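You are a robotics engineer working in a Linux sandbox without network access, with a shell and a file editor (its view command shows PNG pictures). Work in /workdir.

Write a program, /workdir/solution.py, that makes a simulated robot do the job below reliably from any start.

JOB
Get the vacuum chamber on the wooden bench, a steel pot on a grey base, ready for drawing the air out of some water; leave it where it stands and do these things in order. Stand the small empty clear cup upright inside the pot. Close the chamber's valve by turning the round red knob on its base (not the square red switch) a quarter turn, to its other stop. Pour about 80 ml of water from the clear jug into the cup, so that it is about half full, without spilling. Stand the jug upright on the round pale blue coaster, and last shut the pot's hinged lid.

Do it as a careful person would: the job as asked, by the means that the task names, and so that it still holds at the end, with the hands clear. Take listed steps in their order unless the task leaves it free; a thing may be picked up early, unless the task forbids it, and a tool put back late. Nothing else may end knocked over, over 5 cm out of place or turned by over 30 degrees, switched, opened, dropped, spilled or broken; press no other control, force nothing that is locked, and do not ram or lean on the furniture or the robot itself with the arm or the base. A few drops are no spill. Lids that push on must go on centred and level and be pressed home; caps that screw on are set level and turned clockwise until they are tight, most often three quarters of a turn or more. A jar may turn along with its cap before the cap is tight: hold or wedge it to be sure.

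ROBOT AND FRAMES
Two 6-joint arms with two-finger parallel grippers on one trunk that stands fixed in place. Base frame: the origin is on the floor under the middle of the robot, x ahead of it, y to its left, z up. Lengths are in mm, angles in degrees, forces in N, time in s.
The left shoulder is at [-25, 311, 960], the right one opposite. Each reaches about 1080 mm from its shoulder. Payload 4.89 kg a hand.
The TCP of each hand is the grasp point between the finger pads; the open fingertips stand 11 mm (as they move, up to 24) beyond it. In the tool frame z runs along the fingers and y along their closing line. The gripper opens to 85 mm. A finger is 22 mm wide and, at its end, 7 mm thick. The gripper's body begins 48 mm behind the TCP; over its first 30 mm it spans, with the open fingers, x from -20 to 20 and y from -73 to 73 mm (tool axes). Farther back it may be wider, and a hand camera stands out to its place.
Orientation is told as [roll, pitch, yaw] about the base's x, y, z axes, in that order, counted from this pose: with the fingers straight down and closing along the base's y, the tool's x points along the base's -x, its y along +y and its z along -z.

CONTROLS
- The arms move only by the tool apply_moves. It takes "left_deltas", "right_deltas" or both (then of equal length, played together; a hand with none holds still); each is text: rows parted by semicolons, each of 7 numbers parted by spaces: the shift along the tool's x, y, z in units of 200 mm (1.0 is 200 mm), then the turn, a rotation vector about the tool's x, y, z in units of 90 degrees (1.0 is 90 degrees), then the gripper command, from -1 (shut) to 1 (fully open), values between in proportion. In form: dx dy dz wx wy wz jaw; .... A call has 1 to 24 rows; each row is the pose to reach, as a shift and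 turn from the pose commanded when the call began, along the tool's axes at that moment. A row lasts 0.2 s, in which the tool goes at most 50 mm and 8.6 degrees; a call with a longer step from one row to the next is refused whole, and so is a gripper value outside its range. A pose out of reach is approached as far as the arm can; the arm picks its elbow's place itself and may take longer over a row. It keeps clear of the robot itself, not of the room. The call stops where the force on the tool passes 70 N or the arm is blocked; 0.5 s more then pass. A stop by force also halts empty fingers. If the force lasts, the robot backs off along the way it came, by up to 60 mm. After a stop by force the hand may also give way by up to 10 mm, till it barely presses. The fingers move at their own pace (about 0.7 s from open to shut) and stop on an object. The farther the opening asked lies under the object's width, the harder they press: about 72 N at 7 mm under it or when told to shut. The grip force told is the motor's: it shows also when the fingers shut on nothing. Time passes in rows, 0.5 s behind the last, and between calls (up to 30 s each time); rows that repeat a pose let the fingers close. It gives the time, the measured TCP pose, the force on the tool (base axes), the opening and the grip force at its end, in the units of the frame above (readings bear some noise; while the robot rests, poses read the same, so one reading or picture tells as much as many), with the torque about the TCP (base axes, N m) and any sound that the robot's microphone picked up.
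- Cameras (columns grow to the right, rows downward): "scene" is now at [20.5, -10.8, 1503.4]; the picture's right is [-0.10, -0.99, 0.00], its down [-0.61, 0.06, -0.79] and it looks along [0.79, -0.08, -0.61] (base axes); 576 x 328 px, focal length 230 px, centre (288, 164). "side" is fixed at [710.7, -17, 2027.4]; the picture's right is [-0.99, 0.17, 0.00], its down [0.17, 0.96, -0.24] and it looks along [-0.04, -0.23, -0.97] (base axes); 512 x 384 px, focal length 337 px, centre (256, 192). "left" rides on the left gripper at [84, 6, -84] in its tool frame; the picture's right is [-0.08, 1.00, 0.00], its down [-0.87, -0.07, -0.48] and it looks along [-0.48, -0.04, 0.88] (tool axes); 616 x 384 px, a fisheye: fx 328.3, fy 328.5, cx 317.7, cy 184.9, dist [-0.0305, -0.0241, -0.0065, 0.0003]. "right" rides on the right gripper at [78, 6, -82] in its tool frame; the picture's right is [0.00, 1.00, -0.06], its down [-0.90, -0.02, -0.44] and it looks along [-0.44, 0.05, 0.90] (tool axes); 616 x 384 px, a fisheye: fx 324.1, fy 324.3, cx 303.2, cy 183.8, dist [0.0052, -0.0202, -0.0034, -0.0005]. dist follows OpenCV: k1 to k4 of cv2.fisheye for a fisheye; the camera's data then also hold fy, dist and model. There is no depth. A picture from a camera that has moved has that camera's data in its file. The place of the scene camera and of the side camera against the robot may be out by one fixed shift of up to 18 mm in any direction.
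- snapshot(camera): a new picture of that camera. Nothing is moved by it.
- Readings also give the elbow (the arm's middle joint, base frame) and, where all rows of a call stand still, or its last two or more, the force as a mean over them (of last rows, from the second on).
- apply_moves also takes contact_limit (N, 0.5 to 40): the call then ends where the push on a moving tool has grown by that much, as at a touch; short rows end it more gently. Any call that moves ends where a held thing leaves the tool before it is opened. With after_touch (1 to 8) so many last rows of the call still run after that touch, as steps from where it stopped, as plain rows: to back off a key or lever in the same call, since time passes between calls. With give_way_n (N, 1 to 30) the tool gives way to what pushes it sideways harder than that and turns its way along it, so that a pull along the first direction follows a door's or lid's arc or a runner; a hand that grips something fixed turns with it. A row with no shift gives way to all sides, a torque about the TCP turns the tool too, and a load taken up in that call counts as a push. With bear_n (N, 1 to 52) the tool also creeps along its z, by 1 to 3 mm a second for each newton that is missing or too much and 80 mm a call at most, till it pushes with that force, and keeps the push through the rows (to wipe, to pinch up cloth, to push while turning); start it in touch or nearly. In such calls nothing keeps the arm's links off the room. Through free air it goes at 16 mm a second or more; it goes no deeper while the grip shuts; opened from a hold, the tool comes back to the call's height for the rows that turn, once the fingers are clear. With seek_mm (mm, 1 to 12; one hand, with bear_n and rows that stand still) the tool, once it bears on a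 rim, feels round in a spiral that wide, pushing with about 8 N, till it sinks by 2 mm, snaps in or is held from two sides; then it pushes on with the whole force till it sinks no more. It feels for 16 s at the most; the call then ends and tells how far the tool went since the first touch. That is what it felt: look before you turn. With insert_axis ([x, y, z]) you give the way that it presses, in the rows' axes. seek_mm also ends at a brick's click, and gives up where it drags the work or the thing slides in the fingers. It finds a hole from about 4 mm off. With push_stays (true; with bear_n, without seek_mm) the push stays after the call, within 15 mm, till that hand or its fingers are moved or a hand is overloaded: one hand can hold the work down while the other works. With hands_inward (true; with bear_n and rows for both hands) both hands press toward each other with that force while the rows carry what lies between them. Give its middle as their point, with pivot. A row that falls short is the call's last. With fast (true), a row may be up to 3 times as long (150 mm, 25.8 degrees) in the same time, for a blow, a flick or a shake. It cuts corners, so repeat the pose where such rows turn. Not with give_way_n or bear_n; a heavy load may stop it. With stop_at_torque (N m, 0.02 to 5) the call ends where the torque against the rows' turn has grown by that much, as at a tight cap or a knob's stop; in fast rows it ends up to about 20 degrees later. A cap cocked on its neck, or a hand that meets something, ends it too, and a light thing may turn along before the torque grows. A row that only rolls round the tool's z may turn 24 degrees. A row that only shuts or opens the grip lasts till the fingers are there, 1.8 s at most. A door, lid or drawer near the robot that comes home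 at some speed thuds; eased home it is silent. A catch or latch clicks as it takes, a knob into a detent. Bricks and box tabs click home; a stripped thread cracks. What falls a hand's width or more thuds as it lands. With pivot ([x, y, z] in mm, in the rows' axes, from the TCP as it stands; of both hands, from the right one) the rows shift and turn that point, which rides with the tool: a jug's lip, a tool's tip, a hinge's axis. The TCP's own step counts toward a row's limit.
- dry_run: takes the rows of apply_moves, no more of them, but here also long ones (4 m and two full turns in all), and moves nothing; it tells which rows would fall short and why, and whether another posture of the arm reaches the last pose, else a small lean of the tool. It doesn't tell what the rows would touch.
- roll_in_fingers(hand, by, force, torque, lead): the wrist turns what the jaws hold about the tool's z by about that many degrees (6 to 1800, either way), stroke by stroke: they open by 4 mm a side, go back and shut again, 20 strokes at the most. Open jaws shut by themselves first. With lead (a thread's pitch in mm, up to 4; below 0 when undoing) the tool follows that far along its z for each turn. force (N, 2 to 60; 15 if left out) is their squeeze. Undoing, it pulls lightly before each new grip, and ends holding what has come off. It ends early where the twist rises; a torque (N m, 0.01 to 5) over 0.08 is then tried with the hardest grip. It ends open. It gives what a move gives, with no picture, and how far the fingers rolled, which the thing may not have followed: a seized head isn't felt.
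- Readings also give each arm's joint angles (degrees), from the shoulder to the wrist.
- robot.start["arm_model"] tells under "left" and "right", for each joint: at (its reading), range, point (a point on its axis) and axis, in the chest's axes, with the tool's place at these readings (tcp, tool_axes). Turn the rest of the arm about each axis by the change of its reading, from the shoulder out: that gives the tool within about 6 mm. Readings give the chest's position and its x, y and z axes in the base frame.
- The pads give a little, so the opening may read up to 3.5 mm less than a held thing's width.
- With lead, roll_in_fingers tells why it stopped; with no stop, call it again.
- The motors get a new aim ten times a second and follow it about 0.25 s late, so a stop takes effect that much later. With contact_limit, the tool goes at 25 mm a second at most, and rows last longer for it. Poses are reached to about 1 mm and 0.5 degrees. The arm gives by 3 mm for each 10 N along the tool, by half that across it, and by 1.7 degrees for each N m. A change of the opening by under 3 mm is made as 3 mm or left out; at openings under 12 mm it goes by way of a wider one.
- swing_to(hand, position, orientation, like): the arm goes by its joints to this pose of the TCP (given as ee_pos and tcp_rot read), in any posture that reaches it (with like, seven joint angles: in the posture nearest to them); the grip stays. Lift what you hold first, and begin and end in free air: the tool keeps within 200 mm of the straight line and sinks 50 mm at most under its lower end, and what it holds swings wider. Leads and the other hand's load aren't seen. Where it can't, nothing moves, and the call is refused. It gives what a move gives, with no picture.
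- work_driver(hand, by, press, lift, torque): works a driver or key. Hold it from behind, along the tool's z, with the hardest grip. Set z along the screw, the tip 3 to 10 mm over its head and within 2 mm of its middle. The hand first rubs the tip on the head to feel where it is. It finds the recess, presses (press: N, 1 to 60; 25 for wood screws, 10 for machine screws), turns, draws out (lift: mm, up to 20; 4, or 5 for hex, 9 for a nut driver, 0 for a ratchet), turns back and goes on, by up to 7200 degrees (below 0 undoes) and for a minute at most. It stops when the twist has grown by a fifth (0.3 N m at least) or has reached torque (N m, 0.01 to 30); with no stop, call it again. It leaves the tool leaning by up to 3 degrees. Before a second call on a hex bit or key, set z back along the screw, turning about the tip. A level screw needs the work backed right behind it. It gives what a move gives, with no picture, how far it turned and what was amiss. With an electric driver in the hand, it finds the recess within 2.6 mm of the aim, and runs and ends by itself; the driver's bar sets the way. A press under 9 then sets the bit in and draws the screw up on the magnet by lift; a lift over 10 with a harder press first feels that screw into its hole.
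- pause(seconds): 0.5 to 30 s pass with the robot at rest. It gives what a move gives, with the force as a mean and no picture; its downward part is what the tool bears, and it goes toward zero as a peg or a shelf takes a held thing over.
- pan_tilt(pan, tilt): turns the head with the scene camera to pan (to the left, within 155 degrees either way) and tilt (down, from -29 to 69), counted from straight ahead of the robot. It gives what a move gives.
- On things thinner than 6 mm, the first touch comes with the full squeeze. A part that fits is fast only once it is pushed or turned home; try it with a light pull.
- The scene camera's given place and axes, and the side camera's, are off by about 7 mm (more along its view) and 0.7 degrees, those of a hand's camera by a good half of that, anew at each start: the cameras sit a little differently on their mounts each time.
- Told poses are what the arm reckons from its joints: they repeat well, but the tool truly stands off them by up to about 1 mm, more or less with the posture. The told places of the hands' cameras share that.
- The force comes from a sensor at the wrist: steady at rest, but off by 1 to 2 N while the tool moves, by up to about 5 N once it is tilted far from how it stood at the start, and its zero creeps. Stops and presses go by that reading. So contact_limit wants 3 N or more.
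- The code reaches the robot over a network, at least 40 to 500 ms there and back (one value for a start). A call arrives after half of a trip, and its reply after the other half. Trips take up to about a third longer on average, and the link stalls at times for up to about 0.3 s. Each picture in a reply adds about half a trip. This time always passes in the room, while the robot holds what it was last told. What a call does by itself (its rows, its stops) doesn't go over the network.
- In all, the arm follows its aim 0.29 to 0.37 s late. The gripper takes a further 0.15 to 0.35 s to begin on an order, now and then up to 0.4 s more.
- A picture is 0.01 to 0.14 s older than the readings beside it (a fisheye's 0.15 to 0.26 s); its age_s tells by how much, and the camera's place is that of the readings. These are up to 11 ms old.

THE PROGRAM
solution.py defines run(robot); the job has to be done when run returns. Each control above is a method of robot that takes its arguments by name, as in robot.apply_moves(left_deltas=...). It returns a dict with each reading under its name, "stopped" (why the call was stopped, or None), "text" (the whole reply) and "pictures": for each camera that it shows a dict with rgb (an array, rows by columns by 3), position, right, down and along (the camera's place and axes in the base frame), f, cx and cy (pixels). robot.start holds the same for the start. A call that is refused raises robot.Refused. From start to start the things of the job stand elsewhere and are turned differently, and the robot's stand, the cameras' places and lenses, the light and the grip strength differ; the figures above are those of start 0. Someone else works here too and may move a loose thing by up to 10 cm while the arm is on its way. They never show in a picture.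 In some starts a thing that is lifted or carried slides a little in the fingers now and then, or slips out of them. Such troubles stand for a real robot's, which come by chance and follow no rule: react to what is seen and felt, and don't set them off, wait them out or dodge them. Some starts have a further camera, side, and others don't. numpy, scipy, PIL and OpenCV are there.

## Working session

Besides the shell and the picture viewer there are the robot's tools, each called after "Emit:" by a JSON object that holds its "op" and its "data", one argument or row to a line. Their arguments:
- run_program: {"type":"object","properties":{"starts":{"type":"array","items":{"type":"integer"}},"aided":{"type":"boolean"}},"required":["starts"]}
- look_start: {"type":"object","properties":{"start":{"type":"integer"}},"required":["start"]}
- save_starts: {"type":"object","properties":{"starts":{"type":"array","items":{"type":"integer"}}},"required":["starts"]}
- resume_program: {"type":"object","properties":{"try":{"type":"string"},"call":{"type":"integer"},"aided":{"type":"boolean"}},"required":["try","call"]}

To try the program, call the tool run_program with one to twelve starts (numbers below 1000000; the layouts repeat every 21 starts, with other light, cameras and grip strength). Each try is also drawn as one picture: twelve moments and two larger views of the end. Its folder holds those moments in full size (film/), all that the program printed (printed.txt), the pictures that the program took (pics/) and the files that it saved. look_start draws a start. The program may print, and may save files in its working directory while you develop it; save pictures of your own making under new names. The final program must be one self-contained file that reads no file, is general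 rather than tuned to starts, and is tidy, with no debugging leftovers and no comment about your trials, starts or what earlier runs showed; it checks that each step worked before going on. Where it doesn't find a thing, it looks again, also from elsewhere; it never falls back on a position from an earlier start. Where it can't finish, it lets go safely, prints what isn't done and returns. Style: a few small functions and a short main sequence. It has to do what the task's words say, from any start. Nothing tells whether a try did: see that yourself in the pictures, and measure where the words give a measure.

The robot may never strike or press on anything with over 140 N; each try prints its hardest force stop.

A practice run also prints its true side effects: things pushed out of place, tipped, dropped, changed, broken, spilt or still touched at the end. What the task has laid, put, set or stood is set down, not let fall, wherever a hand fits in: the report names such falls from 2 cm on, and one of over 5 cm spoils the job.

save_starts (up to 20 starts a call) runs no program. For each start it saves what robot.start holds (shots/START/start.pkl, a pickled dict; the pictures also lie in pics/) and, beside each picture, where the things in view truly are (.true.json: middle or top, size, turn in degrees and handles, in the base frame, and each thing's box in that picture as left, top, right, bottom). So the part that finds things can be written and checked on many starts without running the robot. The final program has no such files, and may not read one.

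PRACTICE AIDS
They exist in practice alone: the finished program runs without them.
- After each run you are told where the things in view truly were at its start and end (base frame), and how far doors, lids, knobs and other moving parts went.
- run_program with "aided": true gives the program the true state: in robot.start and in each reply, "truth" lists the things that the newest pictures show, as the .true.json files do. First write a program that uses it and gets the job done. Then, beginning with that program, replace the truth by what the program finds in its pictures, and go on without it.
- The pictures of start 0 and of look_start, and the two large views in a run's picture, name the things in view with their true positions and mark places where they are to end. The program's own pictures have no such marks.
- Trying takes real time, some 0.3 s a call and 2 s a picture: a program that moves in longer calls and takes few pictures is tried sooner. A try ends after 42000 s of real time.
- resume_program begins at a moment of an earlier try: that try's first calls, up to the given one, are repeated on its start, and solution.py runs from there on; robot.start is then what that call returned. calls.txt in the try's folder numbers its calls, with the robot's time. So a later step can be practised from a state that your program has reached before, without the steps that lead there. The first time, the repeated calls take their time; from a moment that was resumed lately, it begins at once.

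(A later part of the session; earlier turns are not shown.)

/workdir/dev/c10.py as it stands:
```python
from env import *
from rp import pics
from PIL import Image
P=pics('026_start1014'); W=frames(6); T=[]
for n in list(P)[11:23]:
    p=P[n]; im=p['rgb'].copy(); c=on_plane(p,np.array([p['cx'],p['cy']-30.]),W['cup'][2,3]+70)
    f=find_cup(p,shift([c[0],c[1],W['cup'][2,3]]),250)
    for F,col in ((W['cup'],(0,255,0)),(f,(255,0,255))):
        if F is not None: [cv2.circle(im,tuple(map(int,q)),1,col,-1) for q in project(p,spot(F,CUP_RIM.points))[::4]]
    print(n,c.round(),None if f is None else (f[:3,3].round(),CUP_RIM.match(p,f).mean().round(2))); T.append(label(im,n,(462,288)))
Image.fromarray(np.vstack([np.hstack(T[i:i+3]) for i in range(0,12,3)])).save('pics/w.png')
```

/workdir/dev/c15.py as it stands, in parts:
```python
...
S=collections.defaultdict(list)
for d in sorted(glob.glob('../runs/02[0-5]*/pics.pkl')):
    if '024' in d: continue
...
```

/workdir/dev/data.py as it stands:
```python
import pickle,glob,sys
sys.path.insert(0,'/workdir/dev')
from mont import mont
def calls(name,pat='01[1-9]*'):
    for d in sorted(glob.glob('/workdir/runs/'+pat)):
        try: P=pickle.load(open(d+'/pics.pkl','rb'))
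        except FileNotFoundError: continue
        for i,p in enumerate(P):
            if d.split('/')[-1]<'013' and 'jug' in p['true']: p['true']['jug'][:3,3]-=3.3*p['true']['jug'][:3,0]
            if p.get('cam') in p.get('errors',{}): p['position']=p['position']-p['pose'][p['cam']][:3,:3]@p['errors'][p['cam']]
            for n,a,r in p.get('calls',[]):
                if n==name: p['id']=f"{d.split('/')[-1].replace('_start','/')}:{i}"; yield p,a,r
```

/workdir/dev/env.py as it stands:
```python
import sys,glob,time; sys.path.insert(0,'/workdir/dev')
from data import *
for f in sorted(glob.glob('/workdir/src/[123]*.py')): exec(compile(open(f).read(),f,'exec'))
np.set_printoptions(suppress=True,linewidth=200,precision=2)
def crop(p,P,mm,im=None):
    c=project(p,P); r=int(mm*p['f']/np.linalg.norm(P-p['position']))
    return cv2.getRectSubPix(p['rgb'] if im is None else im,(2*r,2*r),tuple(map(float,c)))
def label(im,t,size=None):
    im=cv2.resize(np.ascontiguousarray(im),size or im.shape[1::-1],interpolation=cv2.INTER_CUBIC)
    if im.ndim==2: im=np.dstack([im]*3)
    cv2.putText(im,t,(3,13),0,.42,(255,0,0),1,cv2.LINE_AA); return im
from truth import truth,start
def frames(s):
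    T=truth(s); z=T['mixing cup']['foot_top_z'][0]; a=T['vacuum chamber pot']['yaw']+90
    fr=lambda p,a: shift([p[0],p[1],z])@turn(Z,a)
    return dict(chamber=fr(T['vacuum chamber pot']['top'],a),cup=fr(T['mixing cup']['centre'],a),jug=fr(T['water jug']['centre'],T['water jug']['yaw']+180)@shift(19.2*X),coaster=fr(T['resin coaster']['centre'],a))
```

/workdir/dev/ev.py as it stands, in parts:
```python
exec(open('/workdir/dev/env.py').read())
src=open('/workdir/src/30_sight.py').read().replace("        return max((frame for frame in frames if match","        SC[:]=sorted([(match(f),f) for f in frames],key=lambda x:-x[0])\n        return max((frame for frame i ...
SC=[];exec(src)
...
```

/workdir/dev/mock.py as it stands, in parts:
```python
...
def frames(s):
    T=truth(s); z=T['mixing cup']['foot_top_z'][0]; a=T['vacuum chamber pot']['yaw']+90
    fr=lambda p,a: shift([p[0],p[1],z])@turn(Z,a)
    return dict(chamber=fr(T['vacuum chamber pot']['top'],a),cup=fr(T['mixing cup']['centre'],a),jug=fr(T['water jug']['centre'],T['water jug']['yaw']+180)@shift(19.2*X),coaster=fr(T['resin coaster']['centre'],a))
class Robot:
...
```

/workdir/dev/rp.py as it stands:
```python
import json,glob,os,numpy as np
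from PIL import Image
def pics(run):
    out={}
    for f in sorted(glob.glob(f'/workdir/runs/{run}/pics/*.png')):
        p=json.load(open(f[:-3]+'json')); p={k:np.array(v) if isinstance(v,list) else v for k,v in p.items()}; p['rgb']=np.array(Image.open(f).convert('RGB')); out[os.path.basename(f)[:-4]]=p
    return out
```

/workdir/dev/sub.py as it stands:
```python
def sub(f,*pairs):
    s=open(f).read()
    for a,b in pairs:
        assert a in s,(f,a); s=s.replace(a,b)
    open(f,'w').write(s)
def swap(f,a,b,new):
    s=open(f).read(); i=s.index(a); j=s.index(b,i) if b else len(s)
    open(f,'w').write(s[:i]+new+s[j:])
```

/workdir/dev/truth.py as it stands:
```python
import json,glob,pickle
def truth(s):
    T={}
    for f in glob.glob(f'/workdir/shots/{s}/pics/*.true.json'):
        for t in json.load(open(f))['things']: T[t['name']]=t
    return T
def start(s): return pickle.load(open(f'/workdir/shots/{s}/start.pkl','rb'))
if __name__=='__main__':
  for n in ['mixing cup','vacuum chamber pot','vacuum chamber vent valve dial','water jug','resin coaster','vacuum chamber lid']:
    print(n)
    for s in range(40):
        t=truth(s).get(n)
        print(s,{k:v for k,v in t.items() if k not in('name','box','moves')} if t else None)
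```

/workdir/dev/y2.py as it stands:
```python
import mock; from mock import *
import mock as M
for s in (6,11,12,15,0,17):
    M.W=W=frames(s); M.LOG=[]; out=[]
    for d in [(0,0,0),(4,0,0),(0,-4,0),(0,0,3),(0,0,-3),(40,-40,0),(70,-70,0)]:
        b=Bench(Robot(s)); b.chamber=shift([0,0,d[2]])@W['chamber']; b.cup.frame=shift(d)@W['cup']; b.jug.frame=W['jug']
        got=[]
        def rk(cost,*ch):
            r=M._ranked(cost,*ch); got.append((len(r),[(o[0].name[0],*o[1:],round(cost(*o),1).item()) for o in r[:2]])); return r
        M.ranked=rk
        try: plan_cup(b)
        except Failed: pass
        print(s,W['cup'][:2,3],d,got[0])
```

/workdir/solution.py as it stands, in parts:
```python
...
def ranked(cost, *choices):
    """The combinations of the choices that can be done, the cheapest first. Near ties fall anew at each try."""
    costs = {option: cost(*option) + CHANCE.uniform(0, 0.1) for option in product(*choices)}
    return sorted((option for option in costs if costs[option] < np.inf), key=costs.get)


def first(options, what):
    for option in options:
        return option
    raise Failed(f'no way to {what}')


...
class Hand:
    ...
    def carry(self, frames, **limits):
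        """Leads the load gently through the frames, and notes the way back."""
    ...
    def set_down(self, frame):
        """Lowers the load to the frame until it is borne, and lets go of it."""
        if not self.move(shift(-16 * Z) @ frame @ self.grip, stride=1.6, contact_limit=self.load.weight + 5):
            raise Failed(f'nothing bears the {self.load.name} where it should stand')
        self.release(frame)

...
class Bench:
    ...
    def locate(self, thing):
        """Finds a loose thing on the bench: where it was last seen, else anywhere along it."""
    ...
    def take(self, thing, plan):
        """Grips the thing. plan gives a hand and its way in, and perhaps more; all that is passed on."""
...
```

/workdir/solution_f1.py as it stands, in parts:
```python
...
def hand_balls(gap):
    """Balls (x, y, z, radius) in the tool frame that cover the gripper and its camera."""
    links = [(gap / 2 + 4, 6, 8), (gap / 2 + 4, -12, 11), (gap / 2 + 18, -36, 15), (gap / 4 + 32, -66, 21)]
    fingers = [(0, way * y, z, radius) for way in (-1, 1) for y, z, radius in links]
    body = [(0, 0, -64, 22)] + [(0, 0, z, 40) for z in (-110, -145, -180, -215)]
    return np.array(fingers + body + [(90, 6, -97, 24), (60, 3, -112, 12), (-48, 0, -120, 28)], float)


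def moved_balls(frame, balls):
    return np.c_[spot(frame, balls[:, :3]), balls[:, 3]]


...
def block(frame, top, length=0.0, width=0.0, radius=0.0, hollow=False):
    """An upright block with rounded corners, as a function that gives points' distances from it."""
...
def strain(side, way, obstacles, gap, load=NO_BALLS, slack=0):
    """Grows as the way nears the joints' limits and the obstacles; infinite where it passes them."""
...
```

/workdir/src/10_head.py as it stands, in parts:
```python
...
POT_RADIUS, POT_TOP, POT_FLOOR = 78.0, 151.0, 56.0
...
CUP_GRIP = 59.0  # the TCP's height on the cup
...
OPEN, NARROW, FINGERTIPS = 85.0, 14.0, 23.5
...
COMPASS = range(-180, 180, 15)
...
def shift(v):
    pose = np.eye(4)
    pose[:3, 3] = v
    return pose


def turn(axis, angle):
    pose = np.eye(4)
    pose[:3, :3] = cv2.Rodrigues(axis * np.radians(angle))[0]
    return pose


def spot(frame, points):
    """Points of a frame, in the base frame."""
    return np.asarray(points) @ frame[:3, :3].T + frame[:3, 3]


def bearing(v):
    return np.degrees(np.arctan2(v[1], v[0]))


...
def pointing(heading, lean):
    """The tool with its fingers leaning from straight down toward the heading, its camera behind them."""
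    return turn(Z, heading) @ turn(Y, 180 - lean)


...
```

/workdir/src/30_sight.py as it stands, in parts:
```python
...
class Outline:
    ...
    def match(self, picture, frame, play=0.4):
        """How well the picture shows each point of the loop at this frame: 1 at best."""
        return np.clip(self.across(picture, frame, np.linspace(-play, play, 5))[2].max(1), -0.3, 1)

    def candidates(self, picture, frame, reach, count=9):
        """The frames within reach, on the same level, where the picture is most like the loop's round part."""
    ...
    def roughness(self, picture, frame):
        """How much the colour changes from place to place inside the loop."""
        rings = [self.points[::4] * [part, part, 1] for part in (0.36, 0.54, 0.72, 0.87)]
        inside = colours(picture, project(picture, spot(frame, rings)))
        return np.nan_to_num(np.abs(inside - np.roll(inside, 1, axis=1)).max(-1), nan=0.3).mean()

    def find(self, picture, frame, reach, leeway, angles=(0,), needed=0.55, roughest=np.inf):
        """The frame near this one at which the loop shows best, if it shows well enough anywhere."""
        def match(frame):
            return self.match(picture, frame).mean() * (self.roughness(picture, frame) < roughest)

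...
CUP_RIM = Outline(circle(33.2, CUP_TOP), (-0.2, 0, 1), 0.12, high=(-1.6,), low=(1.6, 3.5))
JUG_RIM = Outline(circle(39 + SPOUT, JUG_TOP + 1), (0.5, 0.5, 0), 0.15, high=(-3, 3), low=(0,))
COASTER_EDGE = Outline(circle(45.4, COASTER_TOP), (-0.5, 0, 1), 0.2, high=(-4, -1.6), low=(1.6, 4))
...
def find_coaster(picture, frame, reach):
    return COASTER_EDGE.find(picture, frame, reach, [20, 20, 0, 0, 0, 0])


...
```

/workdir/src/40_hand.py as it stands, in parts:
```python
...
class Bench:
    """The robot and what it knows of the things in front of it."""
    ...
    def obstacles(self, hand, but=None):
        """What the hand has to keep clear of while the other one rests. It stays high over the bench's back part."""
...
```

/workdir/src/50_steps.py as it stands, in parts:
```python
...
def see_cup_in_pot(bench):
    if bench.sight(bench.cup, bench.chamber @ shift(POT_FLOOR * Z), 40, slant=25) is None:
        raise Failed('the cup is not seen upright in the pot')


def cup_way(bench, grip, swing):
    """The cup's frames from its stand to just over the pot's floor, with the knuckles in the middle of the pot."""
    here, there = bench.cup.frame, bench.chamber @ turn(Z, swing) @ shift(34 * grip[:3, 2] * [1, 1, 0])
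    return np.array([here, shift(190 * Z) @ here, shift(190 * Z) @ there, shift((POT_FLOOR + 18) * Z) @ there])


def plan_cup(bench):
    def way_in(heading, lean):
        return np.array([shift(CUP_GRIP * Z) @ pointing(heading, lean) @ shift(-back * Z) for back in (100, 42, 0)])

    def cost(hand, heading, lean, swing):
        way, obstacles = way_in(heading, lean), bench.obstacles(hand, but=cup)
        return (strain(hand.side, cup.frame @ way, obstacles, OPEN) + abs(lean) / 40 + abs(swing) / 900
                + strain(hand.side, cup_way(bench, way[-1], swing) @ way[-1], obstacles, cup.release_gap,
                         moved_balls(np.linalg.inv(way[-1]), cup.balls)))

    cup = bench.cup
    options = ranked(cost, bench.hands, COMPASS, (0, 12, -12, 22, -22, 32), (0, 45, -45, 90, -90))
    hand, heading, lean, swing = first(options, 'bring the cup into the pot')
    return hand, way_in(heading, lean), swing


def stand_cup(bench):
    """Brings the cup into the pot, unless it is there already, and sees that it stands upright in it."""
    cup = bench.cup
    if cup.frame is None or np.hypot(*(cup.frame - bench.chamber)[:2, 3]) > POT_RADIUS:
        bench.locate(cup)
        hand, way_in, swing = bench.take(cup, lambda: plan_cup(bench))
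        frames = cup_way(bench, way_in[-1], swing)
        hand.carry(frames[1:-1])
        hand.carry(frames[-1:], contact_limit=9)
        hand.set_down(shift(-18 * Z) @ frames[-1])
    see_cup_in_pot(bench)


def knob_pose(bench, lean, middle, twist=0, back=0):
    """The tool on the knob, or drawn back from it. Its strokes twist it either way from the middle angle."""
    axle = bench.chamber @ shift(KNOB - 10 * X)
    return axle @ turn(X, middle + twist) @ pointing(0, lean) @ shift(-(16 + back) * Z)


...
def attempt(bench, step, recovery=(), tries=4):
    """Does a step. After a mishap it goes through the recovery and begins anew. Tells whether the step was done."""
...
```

View /workdir/dev/pics/w.png

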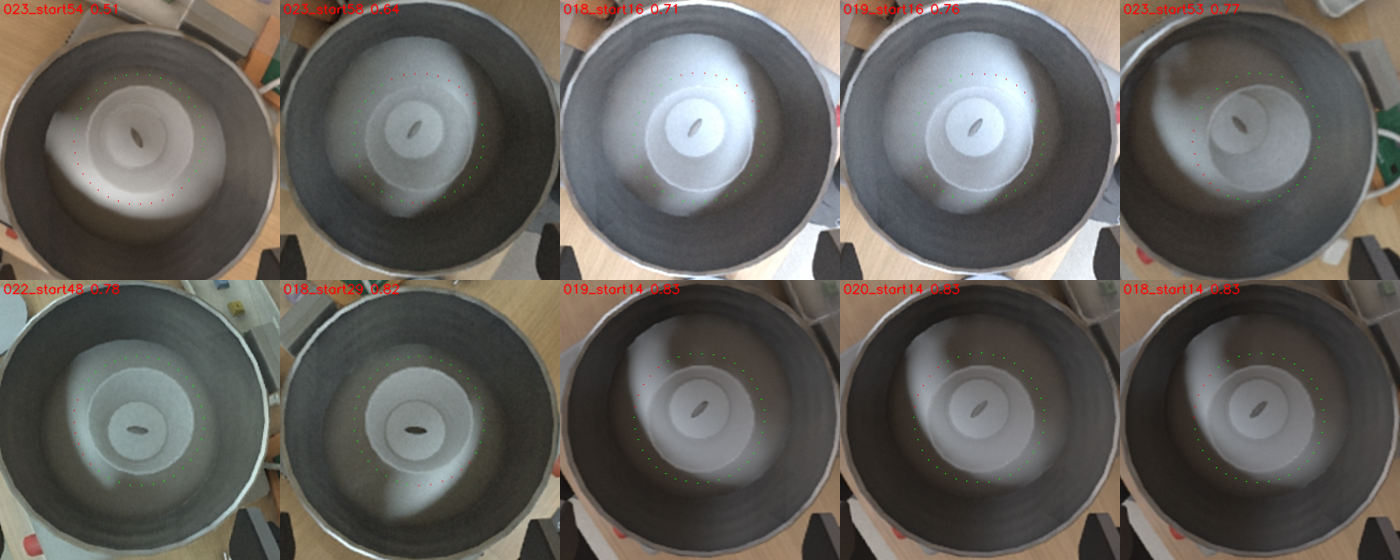

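```bash
cd /workdir/dev && cat > c17.py <<'EOF'
from env import *
import pickle,collections
S=collections.defaultdict(list); Fa=collections.defaultdict(list)
for d in sorted(glob.glob('../runs/02[0-5]*/pics.pkl')):
    if '024' in d: continue
    for p in pickle.load(open(d,'rb')):
        if p['cam']!='scene': p['position']=np.array(p['position'])-p['pose'][p['cam']][:3,:3]@p['errors'][p['cam']]
        for name,a,r in p.get('calls',[]):
            n=name[5:]
            if n in('coaster','jug','cup') and a[1]>100:
                O,lee,ang={'coaster':(COASTER_EDGE,[20,20,0,0,0,0],(0,)),'cup':(CUP_RIM,[20,20,0,0,0,0],(0,)),'jug':(JUG_RIM,[20,20,3,0,0,20],range(0,360,10))}[n]
                t=(0,0); fa=(0,0)
                for c in O.candidates(p,a[0],a[1]):
                    f=O.find(p,c,0,lee,ang,needed=-1); v=(round(O.match(p,f).mean().item(),2),round(O.roughness(p,f).item(),3))
                    if np.hypot(*(f-p['true'][n])[:2,3])<12: t=max(t,v)
                    elif n!='cup' or v[1]<.085: fa=max(fa,v)
                S[n,a[1]].append(t); Fa[n,a[1]].append(fa)
for k,v in S.items(): print(k,len(v),'true',sorted(v)[:6],'rough',sorted(x[1] for x in v)[-4:],'\n    false',sorted(Fa[k])[-6:])
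EOF
timeout 560 python3 c17.py; python3 c10.py
```

```text
('jug', 250) 108 true [(0, 0), (0, 0), (0, 0), (0, 0), (0, 0), (0, 0)] rough [0.098, 0.101, 0.113, 0.211] 
    false [(0.49, 0.134), (0.49, 0.165), (0.5, 0.127), (0.51, 0.129), (0.52, 0.177), (0.53, 0.471)]
('jug', 130) 124 true [(0.64, 0.129), (0.67, 0.114), (0.68, 0.184), (0.69, 0.112), (0.69, 0.115), (0.69, 0.184)] rough [0.148, 0.159, 0.184, 0.184] 
    false [(0.32, 0.171), (0.32, 0.172), (0.34, 0.163), (0.36, 0.176), (0.43, 0.17), (0.44, 0.165)]
('cup', 250) 30 true [(0.65, 0.02), (0.65, 0.058), (0.65, 0.062), (0.67, 0.056), (0.67, 0.068), (0.7, 0.03)] rough [0.056, 0.058, 0.062, 0.068] 
    false [(0.51, 0.03), (0.51, 0.057), (0.52, 0.032), (0.52, 0.054), (0.54, 0.051), (0.56, 0.054)]
('cup', 130) 30 true [(0.78, 0.032), (0.8, 0.031), (0.82, 0.05), (0.84, 0.061), (0.85, 0.032), (0.87, 0.033)] rough [0.047, 0.05, 0.054, 0.061] 
    false [(0.38, 0.068), (0.39, 0.068), (0.4, 0.042), (0.41, 0.044), (0.41, 0.052), (0.47, 0.052)]
('coaster', 250) 29 true [(0.62, 0.03), (0.74, 0.008), (0.76, 0.01), (0.81, 0.007), (0.81, 0.008), (0.82, 0.014)] rough [0.017, 0.018, 0.019, 0.03] 
    false [(0.4, 0.104), (0.4, 0.112), (0.41, 0.109), (0.45, 0.1), (0.45, 0.136), (0.64, 0.092)]
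('coaster', 130) 32 true [(0.96, 0.013), (0.96, 0.016), (0.97, 0.008), (0.97, 0.012), (0.97, 0.016), (0.97, 0.016)] rough [0.017, 0.018, 0.019, 0.021] 
    false [(0.23, 0.063), (0.24, 0.042), (0.24, 0.043), (0.24, 0.082), (0.25, 0.126), (0.3, 0.158)]
035_left [465. 562. 869.] (array([602., 413., 799.]), np.float64(0.58))
038_left [466. 563. 869.] (array([521., 468., 799.]), np.float64(0.5))
041_left [981. 173. 869.] None
044_left [883. 247. 869.] (array([909., 120., 799.]), np.float64(0.62))
046_left [1137.   47.  869.] None
051_left [1204.  289.  869.] None
058_left [699. 400. 869.] (array([549., 445., 799.]), np.float64(0.52))
061_left [973. 166. 869.] None
063_left [866. 237. 869.] (array([906., 120., 799.]), np.float64(0.68))
066_left [913. 101. 869.] (array([906., 121., 799.]), np.float64(0.93))
070_left [873. 143. 869.] (array([904., 127., 799.]), np.float64(0.95))
072_left [857. 152. 869.] (array([905., 126., 799.]), np.float64(0.98))
```

```bash
cd /workdir/dev && cat > e1.py <<'EOF'
from sub import *
sub('/workdir/src/30_sight.py',("COASTER_EDGE.find(picture, frame, reach, [20, 20, 0, 0, 0, 0])","COASTER_EDGE.find(picture, frame, reach, [20, 20, 0, 0, 0, 0], roughest=0.07)"))
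EOF
python3 e1.py; cat > y3.py <<'EOF'
import mock; from mock import *
import mock as M
for s in (11,12):
    M.W=W=frames(s); M.LOG=[]; C=W['chamber']; l=(np.linalg.inv(C)@W['cup'])[:3,3]; print(s,C[:2,3],bearing(C[:,0]),l.round())
    for r,a in product((60,100),range(0,360,45)):
        d=spot(turn(Z,a),r*X)
        if (l+d)[0]<-125: continue
        b=Bench(Robot(s)); b.chamber=C; cup=b.cup; cup.frame=C@shift(l+d); b.jug.frame=W['jug']; out={}
        for hand,lean in product(b.hands,(22,32,38,45,-32,-45,-60,-75)):
            g=f=0; ob=b.obstacles(hand,but=cup)
            for h in COMPASS:
                way=np.array([shift(CUP_GRIP*Z)@pointing(h,lean)@shift(-k*Z) for k in (100,42,0)])
                if strain(hand.side,cup.frame@way,ob,OPEN)<np.inf:
                    g+=1; f+=any(strain(hand.side,cup_way(b,way[-1],sw)@way[-1],ob,71,moved_balls(np.linalg.inv(way[-1]),cup.balls))<np.inf for sw in (0,45,-45,90,-90))
            if g: out[hand.name[0]+str(lean)]=f'{f}/{g}'
        print('  ',r,a,cup.frame[:2,3].round(),*[f'{k}:{v}' for k,v in out.items()])
EOF
timeout 500 python3 y3.py
```

```text
11 [830. 121.] 40.0 [ -92. -389.    0.]
   60 0 [1056. -197.] r32:0/4 r38:2/5 r45:4/6 r-32:0/3 r-45:3/5 r-60:0/4
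   60 45 [1015. -176.] r22:0/5 r32:4/7 r38:6/8 r45:7/8 r-32:3/6 r-45:6/7 r-60:0/6
   60 90 [ 971. -190.] r22:5/9 r32:8/10 r38:8/10 r45:9/10 r-32:6/9 r-45:8/9 r-60:0/8 r-75:0/1
   60 270 [1049. -282.] r22:0/3 r32:3/7 r38:5/7 r45:6/7 r-32:2/6 r-45:5/6 r-60:0/6 r-75:0/1
   60 315 [1070. -241.] r32:0/3 r38:1/5 r45:4/6 r-32:0/1 r-45:2/4 r-60:0/4
   100 0 [1087. -172.] r45:0/3 r-45:0/2 r-60:0/2
   100 45 [1019. -136.] r22:0/2 r32:2/6 r38:4/6 r45:6/8 r-32:1/5 r-45:5/7 r-60:0/7
   100 90 [ 946. -159.] r22:7/10 r32:9/10 r38:10/10 r45:10/10 r-32:6/9 r-45:9/9 r-60:0/8 r-75:0/1
   100 270 [1074. -313.] r32:0/4 r38:2/5 r45:5/6 r-32:0/3 r-45:4/5 r-60:0/5
   100 315 [1110. -245.] r45:0/1 r-60:0/1
12 [808. 149.] 43.0 [ -12. -253.    0.]
   60 0 [1016.   -3.] r38:0/3 r45:3/5 r-45:2/4 r-60:0/3
   60 45 [974.  16.] l32:1/2 l-32:1/2 r32:0/5 r38:3/5 r45:4/5 r-32:0/4 r-45:4/5 r-60:0/3
   60 90 [931.  -0.] l22:1/4 l32:2/3 l38:2/2 l45:0/1 l-32:2/3 l-45:0/1 r22:0/7 r32:6/7 r38:6/7 r45:5/6 r-32:5/7 r-45:4/5 r-60:0/4 r-75:0/1
   60 135 [912. -42.] l22:1/4 l32:3/4 l38:0/1 l-32:4/5 l-60:0/1 r22:7/9 r32:7/8 r38:8/8 r45:7/7 r-32:7/9 r-45:8/8 r-60:0/6 r-75:0/1
   60 180 [928. -85.] l22:0/1 l32:3/4 l38:0/1 l-32:1/3 l-60:0/1 r22:6/10 r32:8/10 r38:9/9 r45:9/9 r-32:6/9 r-45:9/9 r-60:0/8 r-75:0/1
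   60 225 [ 970. -104.] r22:2/8 r32:6/8 r38:8/10 r45:8/10 r-32:5/7 r-45:7/9 r-60:0/8 r-75:0/1
   60 270 [1013.  -88.] r32:0/6 r38:4/6 r45:6/7 r-32:0/5 r-45:5/6 r-60:0/6
   60 315 [1032.  -46.] r38:0/3 r45:2/4 r-45:1/3 r-60:0/4
   100 0 [1045.   24.]
   100 45 [975.  56.] l32:1/2 l-32:1/2 r32:0/3 r38:0/4 r45:2/3 r-32:0/1 r-45:1/2 r-60:0/3
   100 90 [904.  29.] r22:0/3 r32:2/3 r38:2/3 r45:4/4 r-32:2/3 r-45:4/4 r-60:0/4 r-75:0/1
   100 135 [872. -41.] l22:4/5 l32:5/6 l38:1/2 l45:1/2 l-32:4/5 l-45:1/2 l-60:0/3 r22:9/10 r32:9/10 r38:10/10 r45:9/9 r-32:7/9 r-45:8/8 r-60:0/7 r-75:0/2
   100 180 [ 899. -112.] l22:0/4 l32:4/6 l38:1/2 l45:1/1 l-32:1/4 l-45:1/1 l-60:0/1 r22:10/12 r32:10/12 r38:10/11 r45:10/11 r-32:8/11 r-45:10/11 r-60:0/8 r-75:0/1
   100 225 [ 969. -144.] r22:5/9 r32:7/9 r38:8/10 r45:9/10 r-32:6/8 r-45:8/9 r-60:0/8 r-75:0/1
   100 270 [1040. -117.] r32:0/4 r38:2/5 r45:4/6 r-32:0/3 r-45:3/5 r-60:0/4
   100 315 [1072.  -47.] r-60:0/1
```

```bash
cd /workdir/dev && cat > y4.py <<'EOF'
from env import *
pot=block(np.eye(4),POT_TOP,radius=POT_RADIUS,hollow=True)
for lean in (0,12,22,32,36,40,45,-12,-22,-32,-38,-45):
    row=[]
    for k in (34,44,54):
        g=shift(CUP_GRIP*Z)@pointing(0,lean); P=shift(k*g[:3,2]*[1,1,0]+POT_FLOOR*Z)@g; b=moved_balls(P,hand_balls(71)); c=pot(b[:,:3])-b[:,3]
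        row.append(f'off {k*abs(g[0,2]):4.0f}: fingers {c[:8].min():5.1f} body {c[8:13].min():5.1f} cam {c[13]:5.1f} {c[14]:5.1f} box {c[15]:5.1f}')
    print(lean,*row,sep=' | ')
EOF
python3 y4.py; cd ..; grep -h "stand_cup" runs/023_start54/log.txt | grep -v snapshot | tail -12 | cut -c1-220
```

```text
0 | off    0: fingers   7.5 body  59.0 cam  37.8  65.7 box  60.5 | off    0: fingers   7.5 body  59.0 cam  37.8  65.7 box  60.5 | off    0: fingers   7.5 body  59.0 cam  37.8  65.7 box  60.5
12 | off    7: fingers   7.5 body  52.7 cam  21.5  49.1 box  74.7 | off    9: fingers   7.5 body  54.6 cam  20.5  49.2 box  73.8 | off   11: fingers   7.4 body  56.3 cam  19.7  49.3 box  72.9
22 | off   13: fingers   7.5 body  41.3 cam   9.9  33.6 box  84.9 | off   16: fingers   7.4 body  43.6 cam   7.0  33.4 box  82.9 | off   20: fingers   7.1 body  45.9 cam   4.3  33.4 box  80.9
32 | off   18: fingers   7.5 body  27.5 cam   5.9  17.8 box  87.7 | off   23: fingers   7.3 body  30.5 cam   0.6  16.1 box  90.4 | off   29: fingers   6.7 body  33.7 cam  -4.7  15.2 box  87.1
36 | off   20: fingers   7.5 body  21.6 cam   6.0  12.1 box  82.0 | off   26: fingers   7.3 body  24.7 cam   0.1   9.2 box  85.6 | off   32: fingers   6.5 body  28.3 cam  -5.7   7.5 box  89.2
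40 | off   22: fingers   5.5 body  15.4 cam   5.6   7.7 box  76.1 | off   28: fingers   7.3 body  18.8 cam  -0.8   2.9 box  79.8 | off   35: fingers   6.3 body  22.7 cam  -7.2  -0.3 box  83.7
45 | off   24: fingers   2.9 body   7.3 cam   4.4   5.6 box  68.3 | off   31: fingers   5.2 body  11.0 cam  -2.7  -1.4 box  72.1 | off   38: fingers   6.0 body  15.4 cam  -9.8  -8.4 box  76.2
-12 | off    7: fingers   7.5 body  52.7 cam  53.6  80.3 box  44.3 | off    9: fingers   7.5 body  54.6 cam  53.6  79.6 box  44.6 | off   11: fingers   7.4 body  56.3 cam  53.6  78.9 box  45.0
-22 | off   13: fingers   7.5 body  41.3 cam  65.1  91.0 box  29.3 | off   16: fingers   7.4 body  43.6 cam  64.5  89.2 box  29.4 | off   20: fingers   7.1 body  45.9 cam  64.1  87.6 box  29.7
-32 | off   18: fingers   7.5 body  27.5 cam  75.5 100.2 box  12.8 | off   23: fingers   7.3 body  30.5 cam  73.9  97.3 box  12.3 | off   29: fingers   6.7 body  33.7 cam  72.5  94.5 box  12.3
-38 | off   21: fingers   6.6 body  18.5 cam  81.2 103.2 box   2.9 | off   27: fingers   7.3 body  21.8 cam  78.8 101.3 box   1.4 | off   33: fingers   6.4 body  25.5 cam  76.8  97.8 box   1.0
-45 | off   24: fingers   2.9 body   7.3 cam  87.3  94.3 box  -7.0 | off   31: fingers   5.2 body  11.0 cam  84.1  98.3 box -11.2 | off   38: fingers   6.0 body  15.4 cam  81.1 100.3 box -13.1
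43 t=112.8 (3s) stand_cup>take>grasp>set_gap r  [972.8, -42.2, 847.2] [0.4, -31.7, 27.7] F[-1.7, -0.5, -1.1] gap 64.1/19.3   cup=([971, -43, 826], -125.0, 0)
44 t=117.4 (8s) stand_cup>carry r  [915.1, 33.1, 1037.2] [0.1, -31.8, 43.9] F[-1.2, -1.2, -1.7] gap 64.1/19.4   cup=([914, 32, 1016], -109.0, 0)
45 t=122.0 (8s) stand_cup>carry r  [813.8, 164.8, 921.1] [0.3, -31.7, 72.7] F[-1.0, -1.4, -0.3] gap 64.1/19.6   cup=([813, 163, 900], -80.0, 0)
46 t=125.2 (5s) stand_cup>set_down r {'contact_limit': 5.0} [814.1, 164.8, 903.4] [0.3, -31.8, 72.8] F[-0.9, -1.1, 1.9] gap 64.1/18.8   cup=([813, 163, 882], -80.0, 0)
47 t=126.5 (3s) stand_cup>set_down r {'contact_limit': 5.0} [813.9, 164.8, 903.4] [0.3, -31.8, 72.7] F[-0.4, -0.8, 0.7] gap 64.1/19.4 {'stopped in row 4 (right hand)': 'the force on the tool changed by as much as was ask
48 t=127.8 (2s) stand_cup>set_down>release>set_gap r  [813.8, 164.8, 903.4] [0.3, -31.7, 72.7] F[-0.6, -0.9, -0.2] gap 70.8/0.1  
49 t=132.6 (5s) stand_cup>set_down>release r  [798.4, 115.7, 988.4] [0.3, -31.8, 72.7] F[0.0, -1.2, -1.1] gap 70.8/0.0  
50 t=138.7 (7s) stand_cup>sight>look>travel>travel r  [700.6, -373.8, 1265.1] [6.9, -14.2, 10.9] F[-0.8, 0.0, -0.8] gap 70.8/0.1  
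51 t=142.1 (4s) stand_cup>sight>look>travel>travel r  [326.6, -397.2, 1374.6] [-0.1, 0.3, -25.0] F[-0.3, -0.3, 0.1] gap 70.8/0.0  
52 t=145.6 (4s) stand_cup>sight>look>travel l  [540.8, 281.4, 1308.3] [4.3, 10.3, -70.5] F[0.6, -0.1, 0.4] gap 85.2/0.1  
53 t=148.8 (4s) stand_cup>sight>look>travel l  [794.3, 119.4, 1022.6] [0.0, 15.0, -105.1] F[1.1, -0.3, 0.5] gap 85.2/0.1  
55 t=153.2 (5s) stand_cup>sight>look>travel l  [763.4, 107.5, 1008.2] [22.2, 20.8, -85.9] F[1.2, 0.2, 0.2] gap 85.2/0.2  
```

```bash
cd /workdir/dev && cat > e1.py <<'EOF'
from sub import *
swap('/workdir/src/50_steps.py','def cup_way(','def knob_pose(','''def cup_way(bench, grip, swing):
    """The cup's frames from its stand to the pot's floor, with the knuckles in the middle of the pot."""
    here, there = bench.cup.frame, bench.chamber @ turn(Z, swing) @ shift(34 * grip[:3, 2] * [1, 1, 0])
    down = [shift(height * Z) @ there for height in (190, POT_FLOOR + 18, POT_FLOOR)]
    return np.array([here, shift(190 * Z) @ here, *down])


def plan_cup(bench):
    """A hand, its way in, and how far it swings the cup. The fingers lean no more than the arm's reach asks."""
    def way_in(heading, lean):
        grip = shift(CUP_GRIP * Z) @ pointing(heading, lean)
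        return np.array([*(shift(abs(lean) / 2 * Z) @ grip @ shift(-back * Z) for back in (100, 42)), grip])

    def cost(hand, heading, lean, swing):
        way, obstacles = way_in(heading, lean), bench.obstacles(hand, but=cup)
        return (strain(hand.side, cup.frame @ way, obstacles, OPEN) + abs(lean) / 25 + abs(swing) / 900
                + strain(hand.side, cup_way(bench, way[-1], swing) @ way[-1], obstacles, cup.release_gap,
                         moved_balls(np.linalg.inv(way[-1]), cup.balls)))

    cup = bench.cup
    options = ranked(cost, bench.hands, COMPASS, (0, 12, -12, 22, -22, 32, 38, 44), (0, 45, -45, 90, -90))
    hand, heading, lean, swing = first(options, 'bring the cup into the pot')
    return hand, way_in(heading, lean), swing


def stand_cup(bench):
    """Brings the cup into the pot, unless it is there already, and sees that it stands upright in it."""
    cup = bench.cup
    if cup.frame is None or np.hypot(*(cup.frame - bench.chamber)[:2, 3]) > POT_RADIUS:
        bench.locate(cup)
        hand, way_in, swing = bench.take(cup, lambda: plan_cup(bench))
        frames = cup_way(bench, way_in[-1], swing)
        hand.carry(frames[1:3])
        hand.carry(frames[3:4], contact_limit=9)
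        hand.set_down(frames[4])
    see_cup_in_pot(bench)


''')
EOF
python3 e1.py; python3 y2.py | cut -c1-120; cd ..; cat > dev/x4.py <<'EOF'

def _run(robot):
    bench = Bench(robot)
    for step in [survey, stand_cup, close_valve]: attempt(bench, step, recovery=[Bench.clear_hands, follow_chamber])
EOF
cat src/*.py dev/log.py dev/x4.py | sed 's/(0, 12, -12, 22, -22, 32, 38, 44)/(44,)/' > solution.py
```

```text
6 [908. 124.] (0, 0, 0) (151, [('l', -45, 12, 0, 2.0), ('l', -75, 12, 45, 2.0)])
6 [908. 124.] (4, 0, 0) (143, [('l', -90, 12, 45, 2.0), ('l', -75, 12, 45, 2.0)])
6 [908. 124.] (0, -4, 0) (149, [('l', -45, 12, 0, 2.0), ('l', -90, 12, 45, 2.0)])
6 [908. 124.] (0, 0, 3) (152, [('l', -75, 12, 45, 2.0), ('l', -60, 12, 45, 2.0)])
6 [908. 124.] (0, 0, -3) (157, [('l', -75, 12, 45, 1.9), ('l', -45, 12, 0, 2.0)])
6 [908. 124.] (40, -40, 0) (83, [('l', -60, 22, 45, 2.4), ('l', -75, 22, 45, 2.4)])
6 [908. 124.] (70, -70, 0) (47, [('l', -75, 32, 45, 2.9), ('l', -90, 32, 45, 3.0)])
11 [1010. -236.] (0, 0, 0) (49, [('r', -30, 32, 0, 2.7), ('r', -30, 32, 45, 2.8)])
11 [1010. -236.] (4, 0, 0) (48, [('r', -30, 32, 0, 2.7), ('r', -15, 32, 0, 2.7)])
11 [1010. -236.] (0, -4, 0) (51, [('r', -30, 32, 0, 2.7), ('r', -15, 32, 0, 2.7)])
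11 [1010. -236.] (0, 0, 3) (48, [('r', -15, 32, 0, 2.7), ('r', -30, 32, 0, 2.7)])
11 [1010. -236.] (0, 0, -3) (49, [('r', -15, 32, 0, 2.7), ('r', -30, 32, 0, 2.7)])
11 [1010. -236.] (40, -40, 0) (33, [('r', -30, 38, 0, 3.0), ('r', -45, 38, 45, 3.1)])
11 [1010. -236.] (70, -70, 0) (9, [('r', -30, 44, 0, 3.6), ('r', -30, 44, 45, 3.6)])
12 [972. -44.] (0, 0, 0) (48, [('r', -30, 32, 0, 2.8), ('r', -15, 32, 0, 2.8)])
12 [972. -44.] (4, 0, 0) (46, [('r', -15, 32, 0, 2.9), ('r', -15, 32, 45, 2.9)])
12 [972. -44.] (0, -4, 0) (49, [('r', -15, 32, 0, 2.8), ('r', -30, 32, 0, 2.8)])
12 [972. -44.] (0, 0, 3) (48, [('r', -15, 32, 0, 2.8), ('r', -30, 32, 0, 2.9)])
12 [972. -44.] (0, 0, -3) (48, [('r', -15, 32, 0, 2.8), ('r', -30, 32, 0, 2.8)])
12 [972. -44.] (40, -40, 0) (29, [('r', -30, 38, 0, 3.1), ('r', -30, 38, 45, 3.2)])
12 [972. -44.] (70, -70, 0) (13, [('r', -30, 44, 0, 3.6), ('r', -15, 44, 45, 3.7)])
15 [694. 196.] (0, 0, 0) (461, [('l', 0, 12, 45, 1.8), ('l', 15, 12, 0, 1.8)])
15 [694. 196.] (4, 0, 0) (461, [('l', 30, 12, 0, 1.8), ('l', 15, 12, 0, 1.8)])
15 [694. 196.] (0, -4, 0) (463, [('l', 60, 12, 0, 1.9), ('l', 30, 12, 0, 1.8)])
15 [694. 196.] (0, 0, 3) (458, [('l', 45, 12, 0, 1.8), ('l', 30, 12, 0, 1.8)])
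15 [694. 196.] (0, 0, -3) (461, [('l', 30, 12, 0, 1.8), ('l', 45, 12, 0, 1.8)])
15 [694. 196.] (40, -40, 0) (471, [('l', -45, 0, 0, 1.4), ('l', 45, 0, 0, 1.4)])
15 [694. 196.] (70, -70, 0) (474, [('l', 45, 0, 0, 1.4), ('l', -45, 0, 0, 1.4)])
0 [ 718. -675.] (0, 0, 0) (540, [('r', -45, 0, 0, 1.3), ('r', 60, 0, 0, 1.4)])
0 [ 718. -675.] (4, 0, 0) (538, [('r', 60, 0, 0, 1.4), ('r', -90, 0, 45, 1.4)])
0 [ 718. -675.] (0, -4, 0) (538, [('r', -45, 0, 0, 1.3), ('r', 45, 0, 0, 1.3)])
0 [ 718. -675.] (0, 0, 3) (538, [('r', -45, 0, 0, 1.3), ('r', 45, 0, 0, 1.3)])
0 [ 718. -675.] (0, 0, -3) (540, [('r', -45, 0, 0, 1.3), ('r', -60, 0, 0, 1.4)])
0 [ 718. -675.] (40, -40, 0) (511, [('r', 0, 0, -45, 1.4), ('r', -45, 0, 0, 1.3)])
0 [ 718. -675.] (70, -70, 0) (482, [('r', -45, 0, 0, 1.4), ('r', 60, 0, 0, 1.4)])
17 [ 296. -387.] (0, 0, 0) (318, [('l', 45, 0, 0, 1.7), ('l', -105, 0, 45, 1.8)])
17 [ 296. -387.] (4, 0, 0) (340, [('l', 45, 0, 0, 1.7), ('l', -90, 0, 45, 1.8)])
17 [ 296. -387.] (0, -4, 0) (324, [('l', 45, 0, 0, 1.7), ('l', -90, 0, 45, 1.8)])
17 [ 296. -387.] (0, 0, 3) (321, [('l', 45, 0, 0, 1.7), ('l', -105, 0, 45, 1.8)])
17 [ 296. -387.] (0, 0, -3) (311, [('l', 45, 0, 0, 1.6), ('l', -90, 0, 45, 1.7)])
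17 [ 296. -387.] (40, -40, 0) (369, [('l', -75, 12, 45, 2.1), ('l', -60, 12, 90, 2.1)])
17 [ 296. -387.] (70, -70, 0) (373, [('l', -90, 22, 45, 2.3), ('l', -75, 22, 45, 2.3)])
```

Emit:
{"op": "run_program", "data": {
  "starts": [53,54,1013],
  "aided": true
}}

```text
start 53: the program ran to its end; ended at 208 s after 84 calls; force stops 0; side effects: none; picture: runs/030_start53/film.png
truly, at the start (base frame, mm): mixing cup middle [1010.0, -236.0, 840.0], turned 128.0 degrees; vacuum chamber pot top [830.0, 121.0, 860.0], turned -50.0 degrees; vacuum chamber vent valve dial middle [782.0, -8.0, 829.0], turned to 90.0 degrees (shut 0.0, open 90.0); water jug middle [491.0, 416.0, 888.0], turned 44.0 degrees; resin coaster middle [644.0, 205.0, 808.0], turned -45.0 degrees; vacuum chamber lid middle [906.0, 185.0, 1053.0], turned to 94.9 degrees (shut 0.0, open 95.0)
truly, at the end (base frame, mm): mixing cup middle [850.0, 126.0, 896.0], turned 129.0 degrees; vacuum chamber pot top [830.0, 121.0, 860.0], turned -50.0 degrees; vacuum chamber vent valve dial middle [781.0, -8.0, 829.0], turned to 0.0 degrees (shut 0.0, open 90.0); water jug middle [491.0, 416.0, 888.0], turned 44.0 degrees; resin coaster middle [644.0, 205.0, 808.0], turned -45.0 degrees; vacuum chamber lid middle [906.0, 185.0, 1053.0], turned to 94.9 degrees (shut 0.0, open 95.0); vacuum chamber gauge needle middle [736.0, 51.0, 825.0], turned to -0.0 degrees (shut 0.0, open 245.0); vacuum chamber pump switch middle [692.0, 97.0, 825.0], turned to -0.0 degrees (shut 0.0, open 44.0); vacuum chamber middle [824.0, 116.0, 882.0], turned -50.0 degrees; vacuum chamber plug middle [967.0, 8.0, 819.0], turned 116.0 degrees; vacuum chamber cord middle [1009.0, 103.0, 825.0]; circuit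 board middle [1030.0, 131.0, 820.0], turned -50.0 degrees; silicone solder mat middle [1030.0, 132.0, 811.0], turned -50.0 degrees; hot-swap switch middle [982.0, 219.0, 813.0], turned -45.0 degrees; keyboard switch middle [932.0, 287.0, 817.0], turned -51.0 degrees; keyboard switch middle [905.0, 312.0, 817.0], turned -45.0 degrees
truly, parts that move: vacuum chamber vent valve dial turns from 0 (shut) to 90 (open) degrees: 90 at the start, -0 to 90 on the way, 0 at the end; vacuum chamber lid turns from 0 (shut) to 95 (open) degrees: 94.9 at the start, 94.9 to 94.9 on the way, 94.9 at the end; vacuum chamber pump switch turns from 0 (shut) to 44 (open) degrees: -0 at the start, -0 to -0 on the way, -0 at the end; switch opener lever turns from 60 (shut) to 0 (open) degrees: 60 at the start, 60 to 60 on the way, 60 at the end; vacuum chamber gauge needle turns from 0 (shut) to 245 (open) degrees: -0 at the start, -0 to -0 on the way, -0 at the end; test keyboard control key slides from 0 (shut) to 4 (open) mm: -0 at the start, -0 to -0 on the way, -0 at the end; test keyboard system key slides from 0 (shut) to 4 (open) mm: -0 at the start, -0 to -0 on the way, -0 at the end; test keyboard alt key slides from 0 (shut) to 4 (open) mm: -0 at the start, -0 to -0 on the way, -0 at the end
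camera errors [[-9.7, -1.1, 1.0], [-8.7, 0.9, 7.1]]

start 54: the program ran to its end; ended at 201 s after 76 calls; force stops 0; side effects: none; picture: runs/030_start54/film.png
truly, at the start (base frame, mm): mixing cup middle [972.0, -44.0, 826.0], turned -125.0 degrees; vacuum chamber pot top [808.0, 149.0, 847.0], turned -47.0 degrees; vacuum chamber vent valve dial middle [767.0, 17.0, 816.0], turned to 90.0 degrees (shut 0.0, open 90.0); water jug middle [447.0, 443.0, 875.0], turned 135.0 degrees; resin coaster middle [635.0, 273.0, 795.0], turned -159.0 degrees; vacuum chamber lid middle [880.0, 216.0, 1040.0], turned to 95.0 degrees (shut 0.0, open 95.0)
truly, at the end (base frame, mm): mixing cup middle [825.0, 153.0, 882.0], turned -125.0 degrees; vacuum chamber pot top [807.0, 149.0, 847.0], turned -47.0 degrees; vacuum chamber vent valve dial middle [766.0, 17.0, 816.0], turned to 0.0 degrees (shut 0.0, open 90.0); water jug middle [447.0, 443.0, 875.0], turned 135.0 degrees; resin coaster middle [635.0, 273.0, 795.0], turned -159.0 degrees; vacuum chamber lid middle [880.0, 216.0, 1040.0], turned to 95.0 degrees (shut 0.0, open 95.0); vacuum chamber gauge needle middle [717.0, 74.0, 812.0], turned to -0.0 degrees (shut 0.0, open 245.0); vacuum chamber pump switch middle [671.0, 118.0, 812.0], turned to -0.0 degrees (shut 0.0, open 44.0); vacuum chamber middle [801.0, 143.0, 869.0], turned -47.0 degrees; vacuum chamber plug middle [974.0, 32.0, 806.0], turned -172.0 degrees; vacuum chamber cord middle [998.0, 135.0, 811.0]; circuit board middle [1006.0, 170.0, 807.0], turned -47.0 degrees; silicone solder mat middle [1006.0, 170.0, 798.0], turned -47.0 degrees; keyboard switch middle [891.0, 292.0, 803.0], turned -54.0 degrees; keyboard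 switch middle [865.0, 319.0, 803.0], turned -48.0 degrees; printed case middle [1098.0, 6.0, 801.0], turned -46.0 degrees
truly, parts that move: vacuum chamber vent valve dial turns from 0 (shut) to 90 (open) degrees: 90 at the start, -0 to 90 on the way, 0 at the end; vacuum chamber lid turns from 0 (shut) to 95 (open) degrees: 95 at the start, 95 to 95 on the way, 95 at the end; vacuum chamber pump switch turns from 0 (shut) to 44 (open) degrees: -0 at the start, -0 to -0 on the way, -0 at the end; vacuum chamber gauge needle turns from 0 (shut) to 245 (open) degrees: -0 at the start, -0 to -0 on the way, -0 at the end; switch opener lever turns from 60 (shut) to 0 (open) degrees: 60 at the start, 60 to 60 on the way, 60 at the end; test keyboard control key slides from 0 (shut) to 4 (open) mm: -0 at the start, -0 to -0 on the way, -0 at the end; test keyboard system key slides from 0 (shut) to 4 (open) mm: -0 at the start, -0 to -0 on the way, -0 at the end
camera errors [[3.8, 2.7, -3.2], [3.7, 0.5, -0.9]]

start 1013: the program ran to its end; ended at 235 s after 92 calls; force stops 0; side effects: none; picture: runs/030_start1013/film.png
truly, at the start (base frame, mm): mixing cup middle [441.0, -304.0, 845.0], turned -2.0 degrees; vacuum chamber pot top [513.0, -72.0, 865.0], turned -95.0 degrees; vacuum chamber vent valve dial middle [387.0, -129.0, 834.0], turned to 90.0 degrees (shut 0.0, open 90.0); water jug middle [502.0, 135.0, 893.0], turned 123.0 degrees; resin coaster middle [440.0, 316.0, 813.0], turned 99.0 degrees; vacuum chamber lid middle [611.0, -81.0, 1058.0], turned to 95.0 degrees (shut 0.0, open 95.0)
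truly, at the end (base frame, mm): mixing cup middle [532.0, -78.0, 901.0], turned -2.0 degrees; vacuum chamber pot top [512.0, -72.0, 865.0], turned -95.0 degrees; vacuum chamber vent valve dial middle [387.0, -128.0, 834.0], turned to 0.0 degrees (shut 0.0, open 90.0); water jug middle [502.0, 135.0, 893.0], turned 123.0 degrees; resin coaster middle [440.0, 316.0, 813.0], turned 99.0 degrees; vacuum chamber lid middle [611.0, -81.0, 1058.0], turned to 95.0 degrees (shut 0.0, open 95.0); vacuum chamber gauge needle middle [397.0, -54.0, 830.0], turned to -0.0 degrees (shut 0.0, open 245.0); vacuum chamber pump switch middle [398.0, 9.0, 830.0], turned to -0.0 degrees (shut 0.0, open 44.0); vacuum chamber middle [505.0, -71.0, 887.0], turned -95.0 degrees; vacuum chamber plug middle [557.0, -261.0, 825.0], turned -179.0 degrees; vacuum chamber cord middle [638.0, -226.0, 833.0]; hot-swap switch middle [659.0, -116.0, 818.0], turned -95.0 degrees; circuit board middle [675.0, -209.0, 825.0], turned -91.0 degrees; silicone solder mat middle [675.0, -209.0, 816.0], turned -91.0 degrees; switch tray middle [683.0, 33.0, 819.0], turned -95.0 degrees; printed case middle [594.0, -413.0, 819.0], turned -119.0 degrees
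truly, parts that move: vacuum chamber vent valve dial turns from 0 (shut) to 90 (open) degrees: 90 at the start, -0 to 90 on the way, 0 at the end; vacuum chamber lid turns from 0 (shut) to 95 (open) degrees: 95 at the start, 95 to 95 on the way, 95 at the end; vacuum chamber pump switch turns from 0 (shut) to 44 (open) degrees: -0 at the start, -0 to -0 on the way, -0 at the end; switch opener lever turns from 60 (shut) to 0 (open) degrees: 60 at the start, 60 to 60 on the way, 60 at the end; hot-swap board test button slides from 0 (shut) to 2 (open) mm: -0 at the start, -0 to -0 on the way, -0 at the end; test keyboard control key slides from 0 (shut) to 4 (open) mm: -0 at the start, -0 to -0 on the way, -0 at the end; test keyboard system key slides from 0 (shut) to 4 (open) mm: -0 at the start, -0 to -0 on the way, -0 at the end; test keyboard shift key slides from 0 (shut) to 4 (open) mm: -0 at the start, -0 to -0 on the way, -0 at the end
camera errors [[5.8, 6.2, -10.7], [0.5, -4.0, -3.0]]
```

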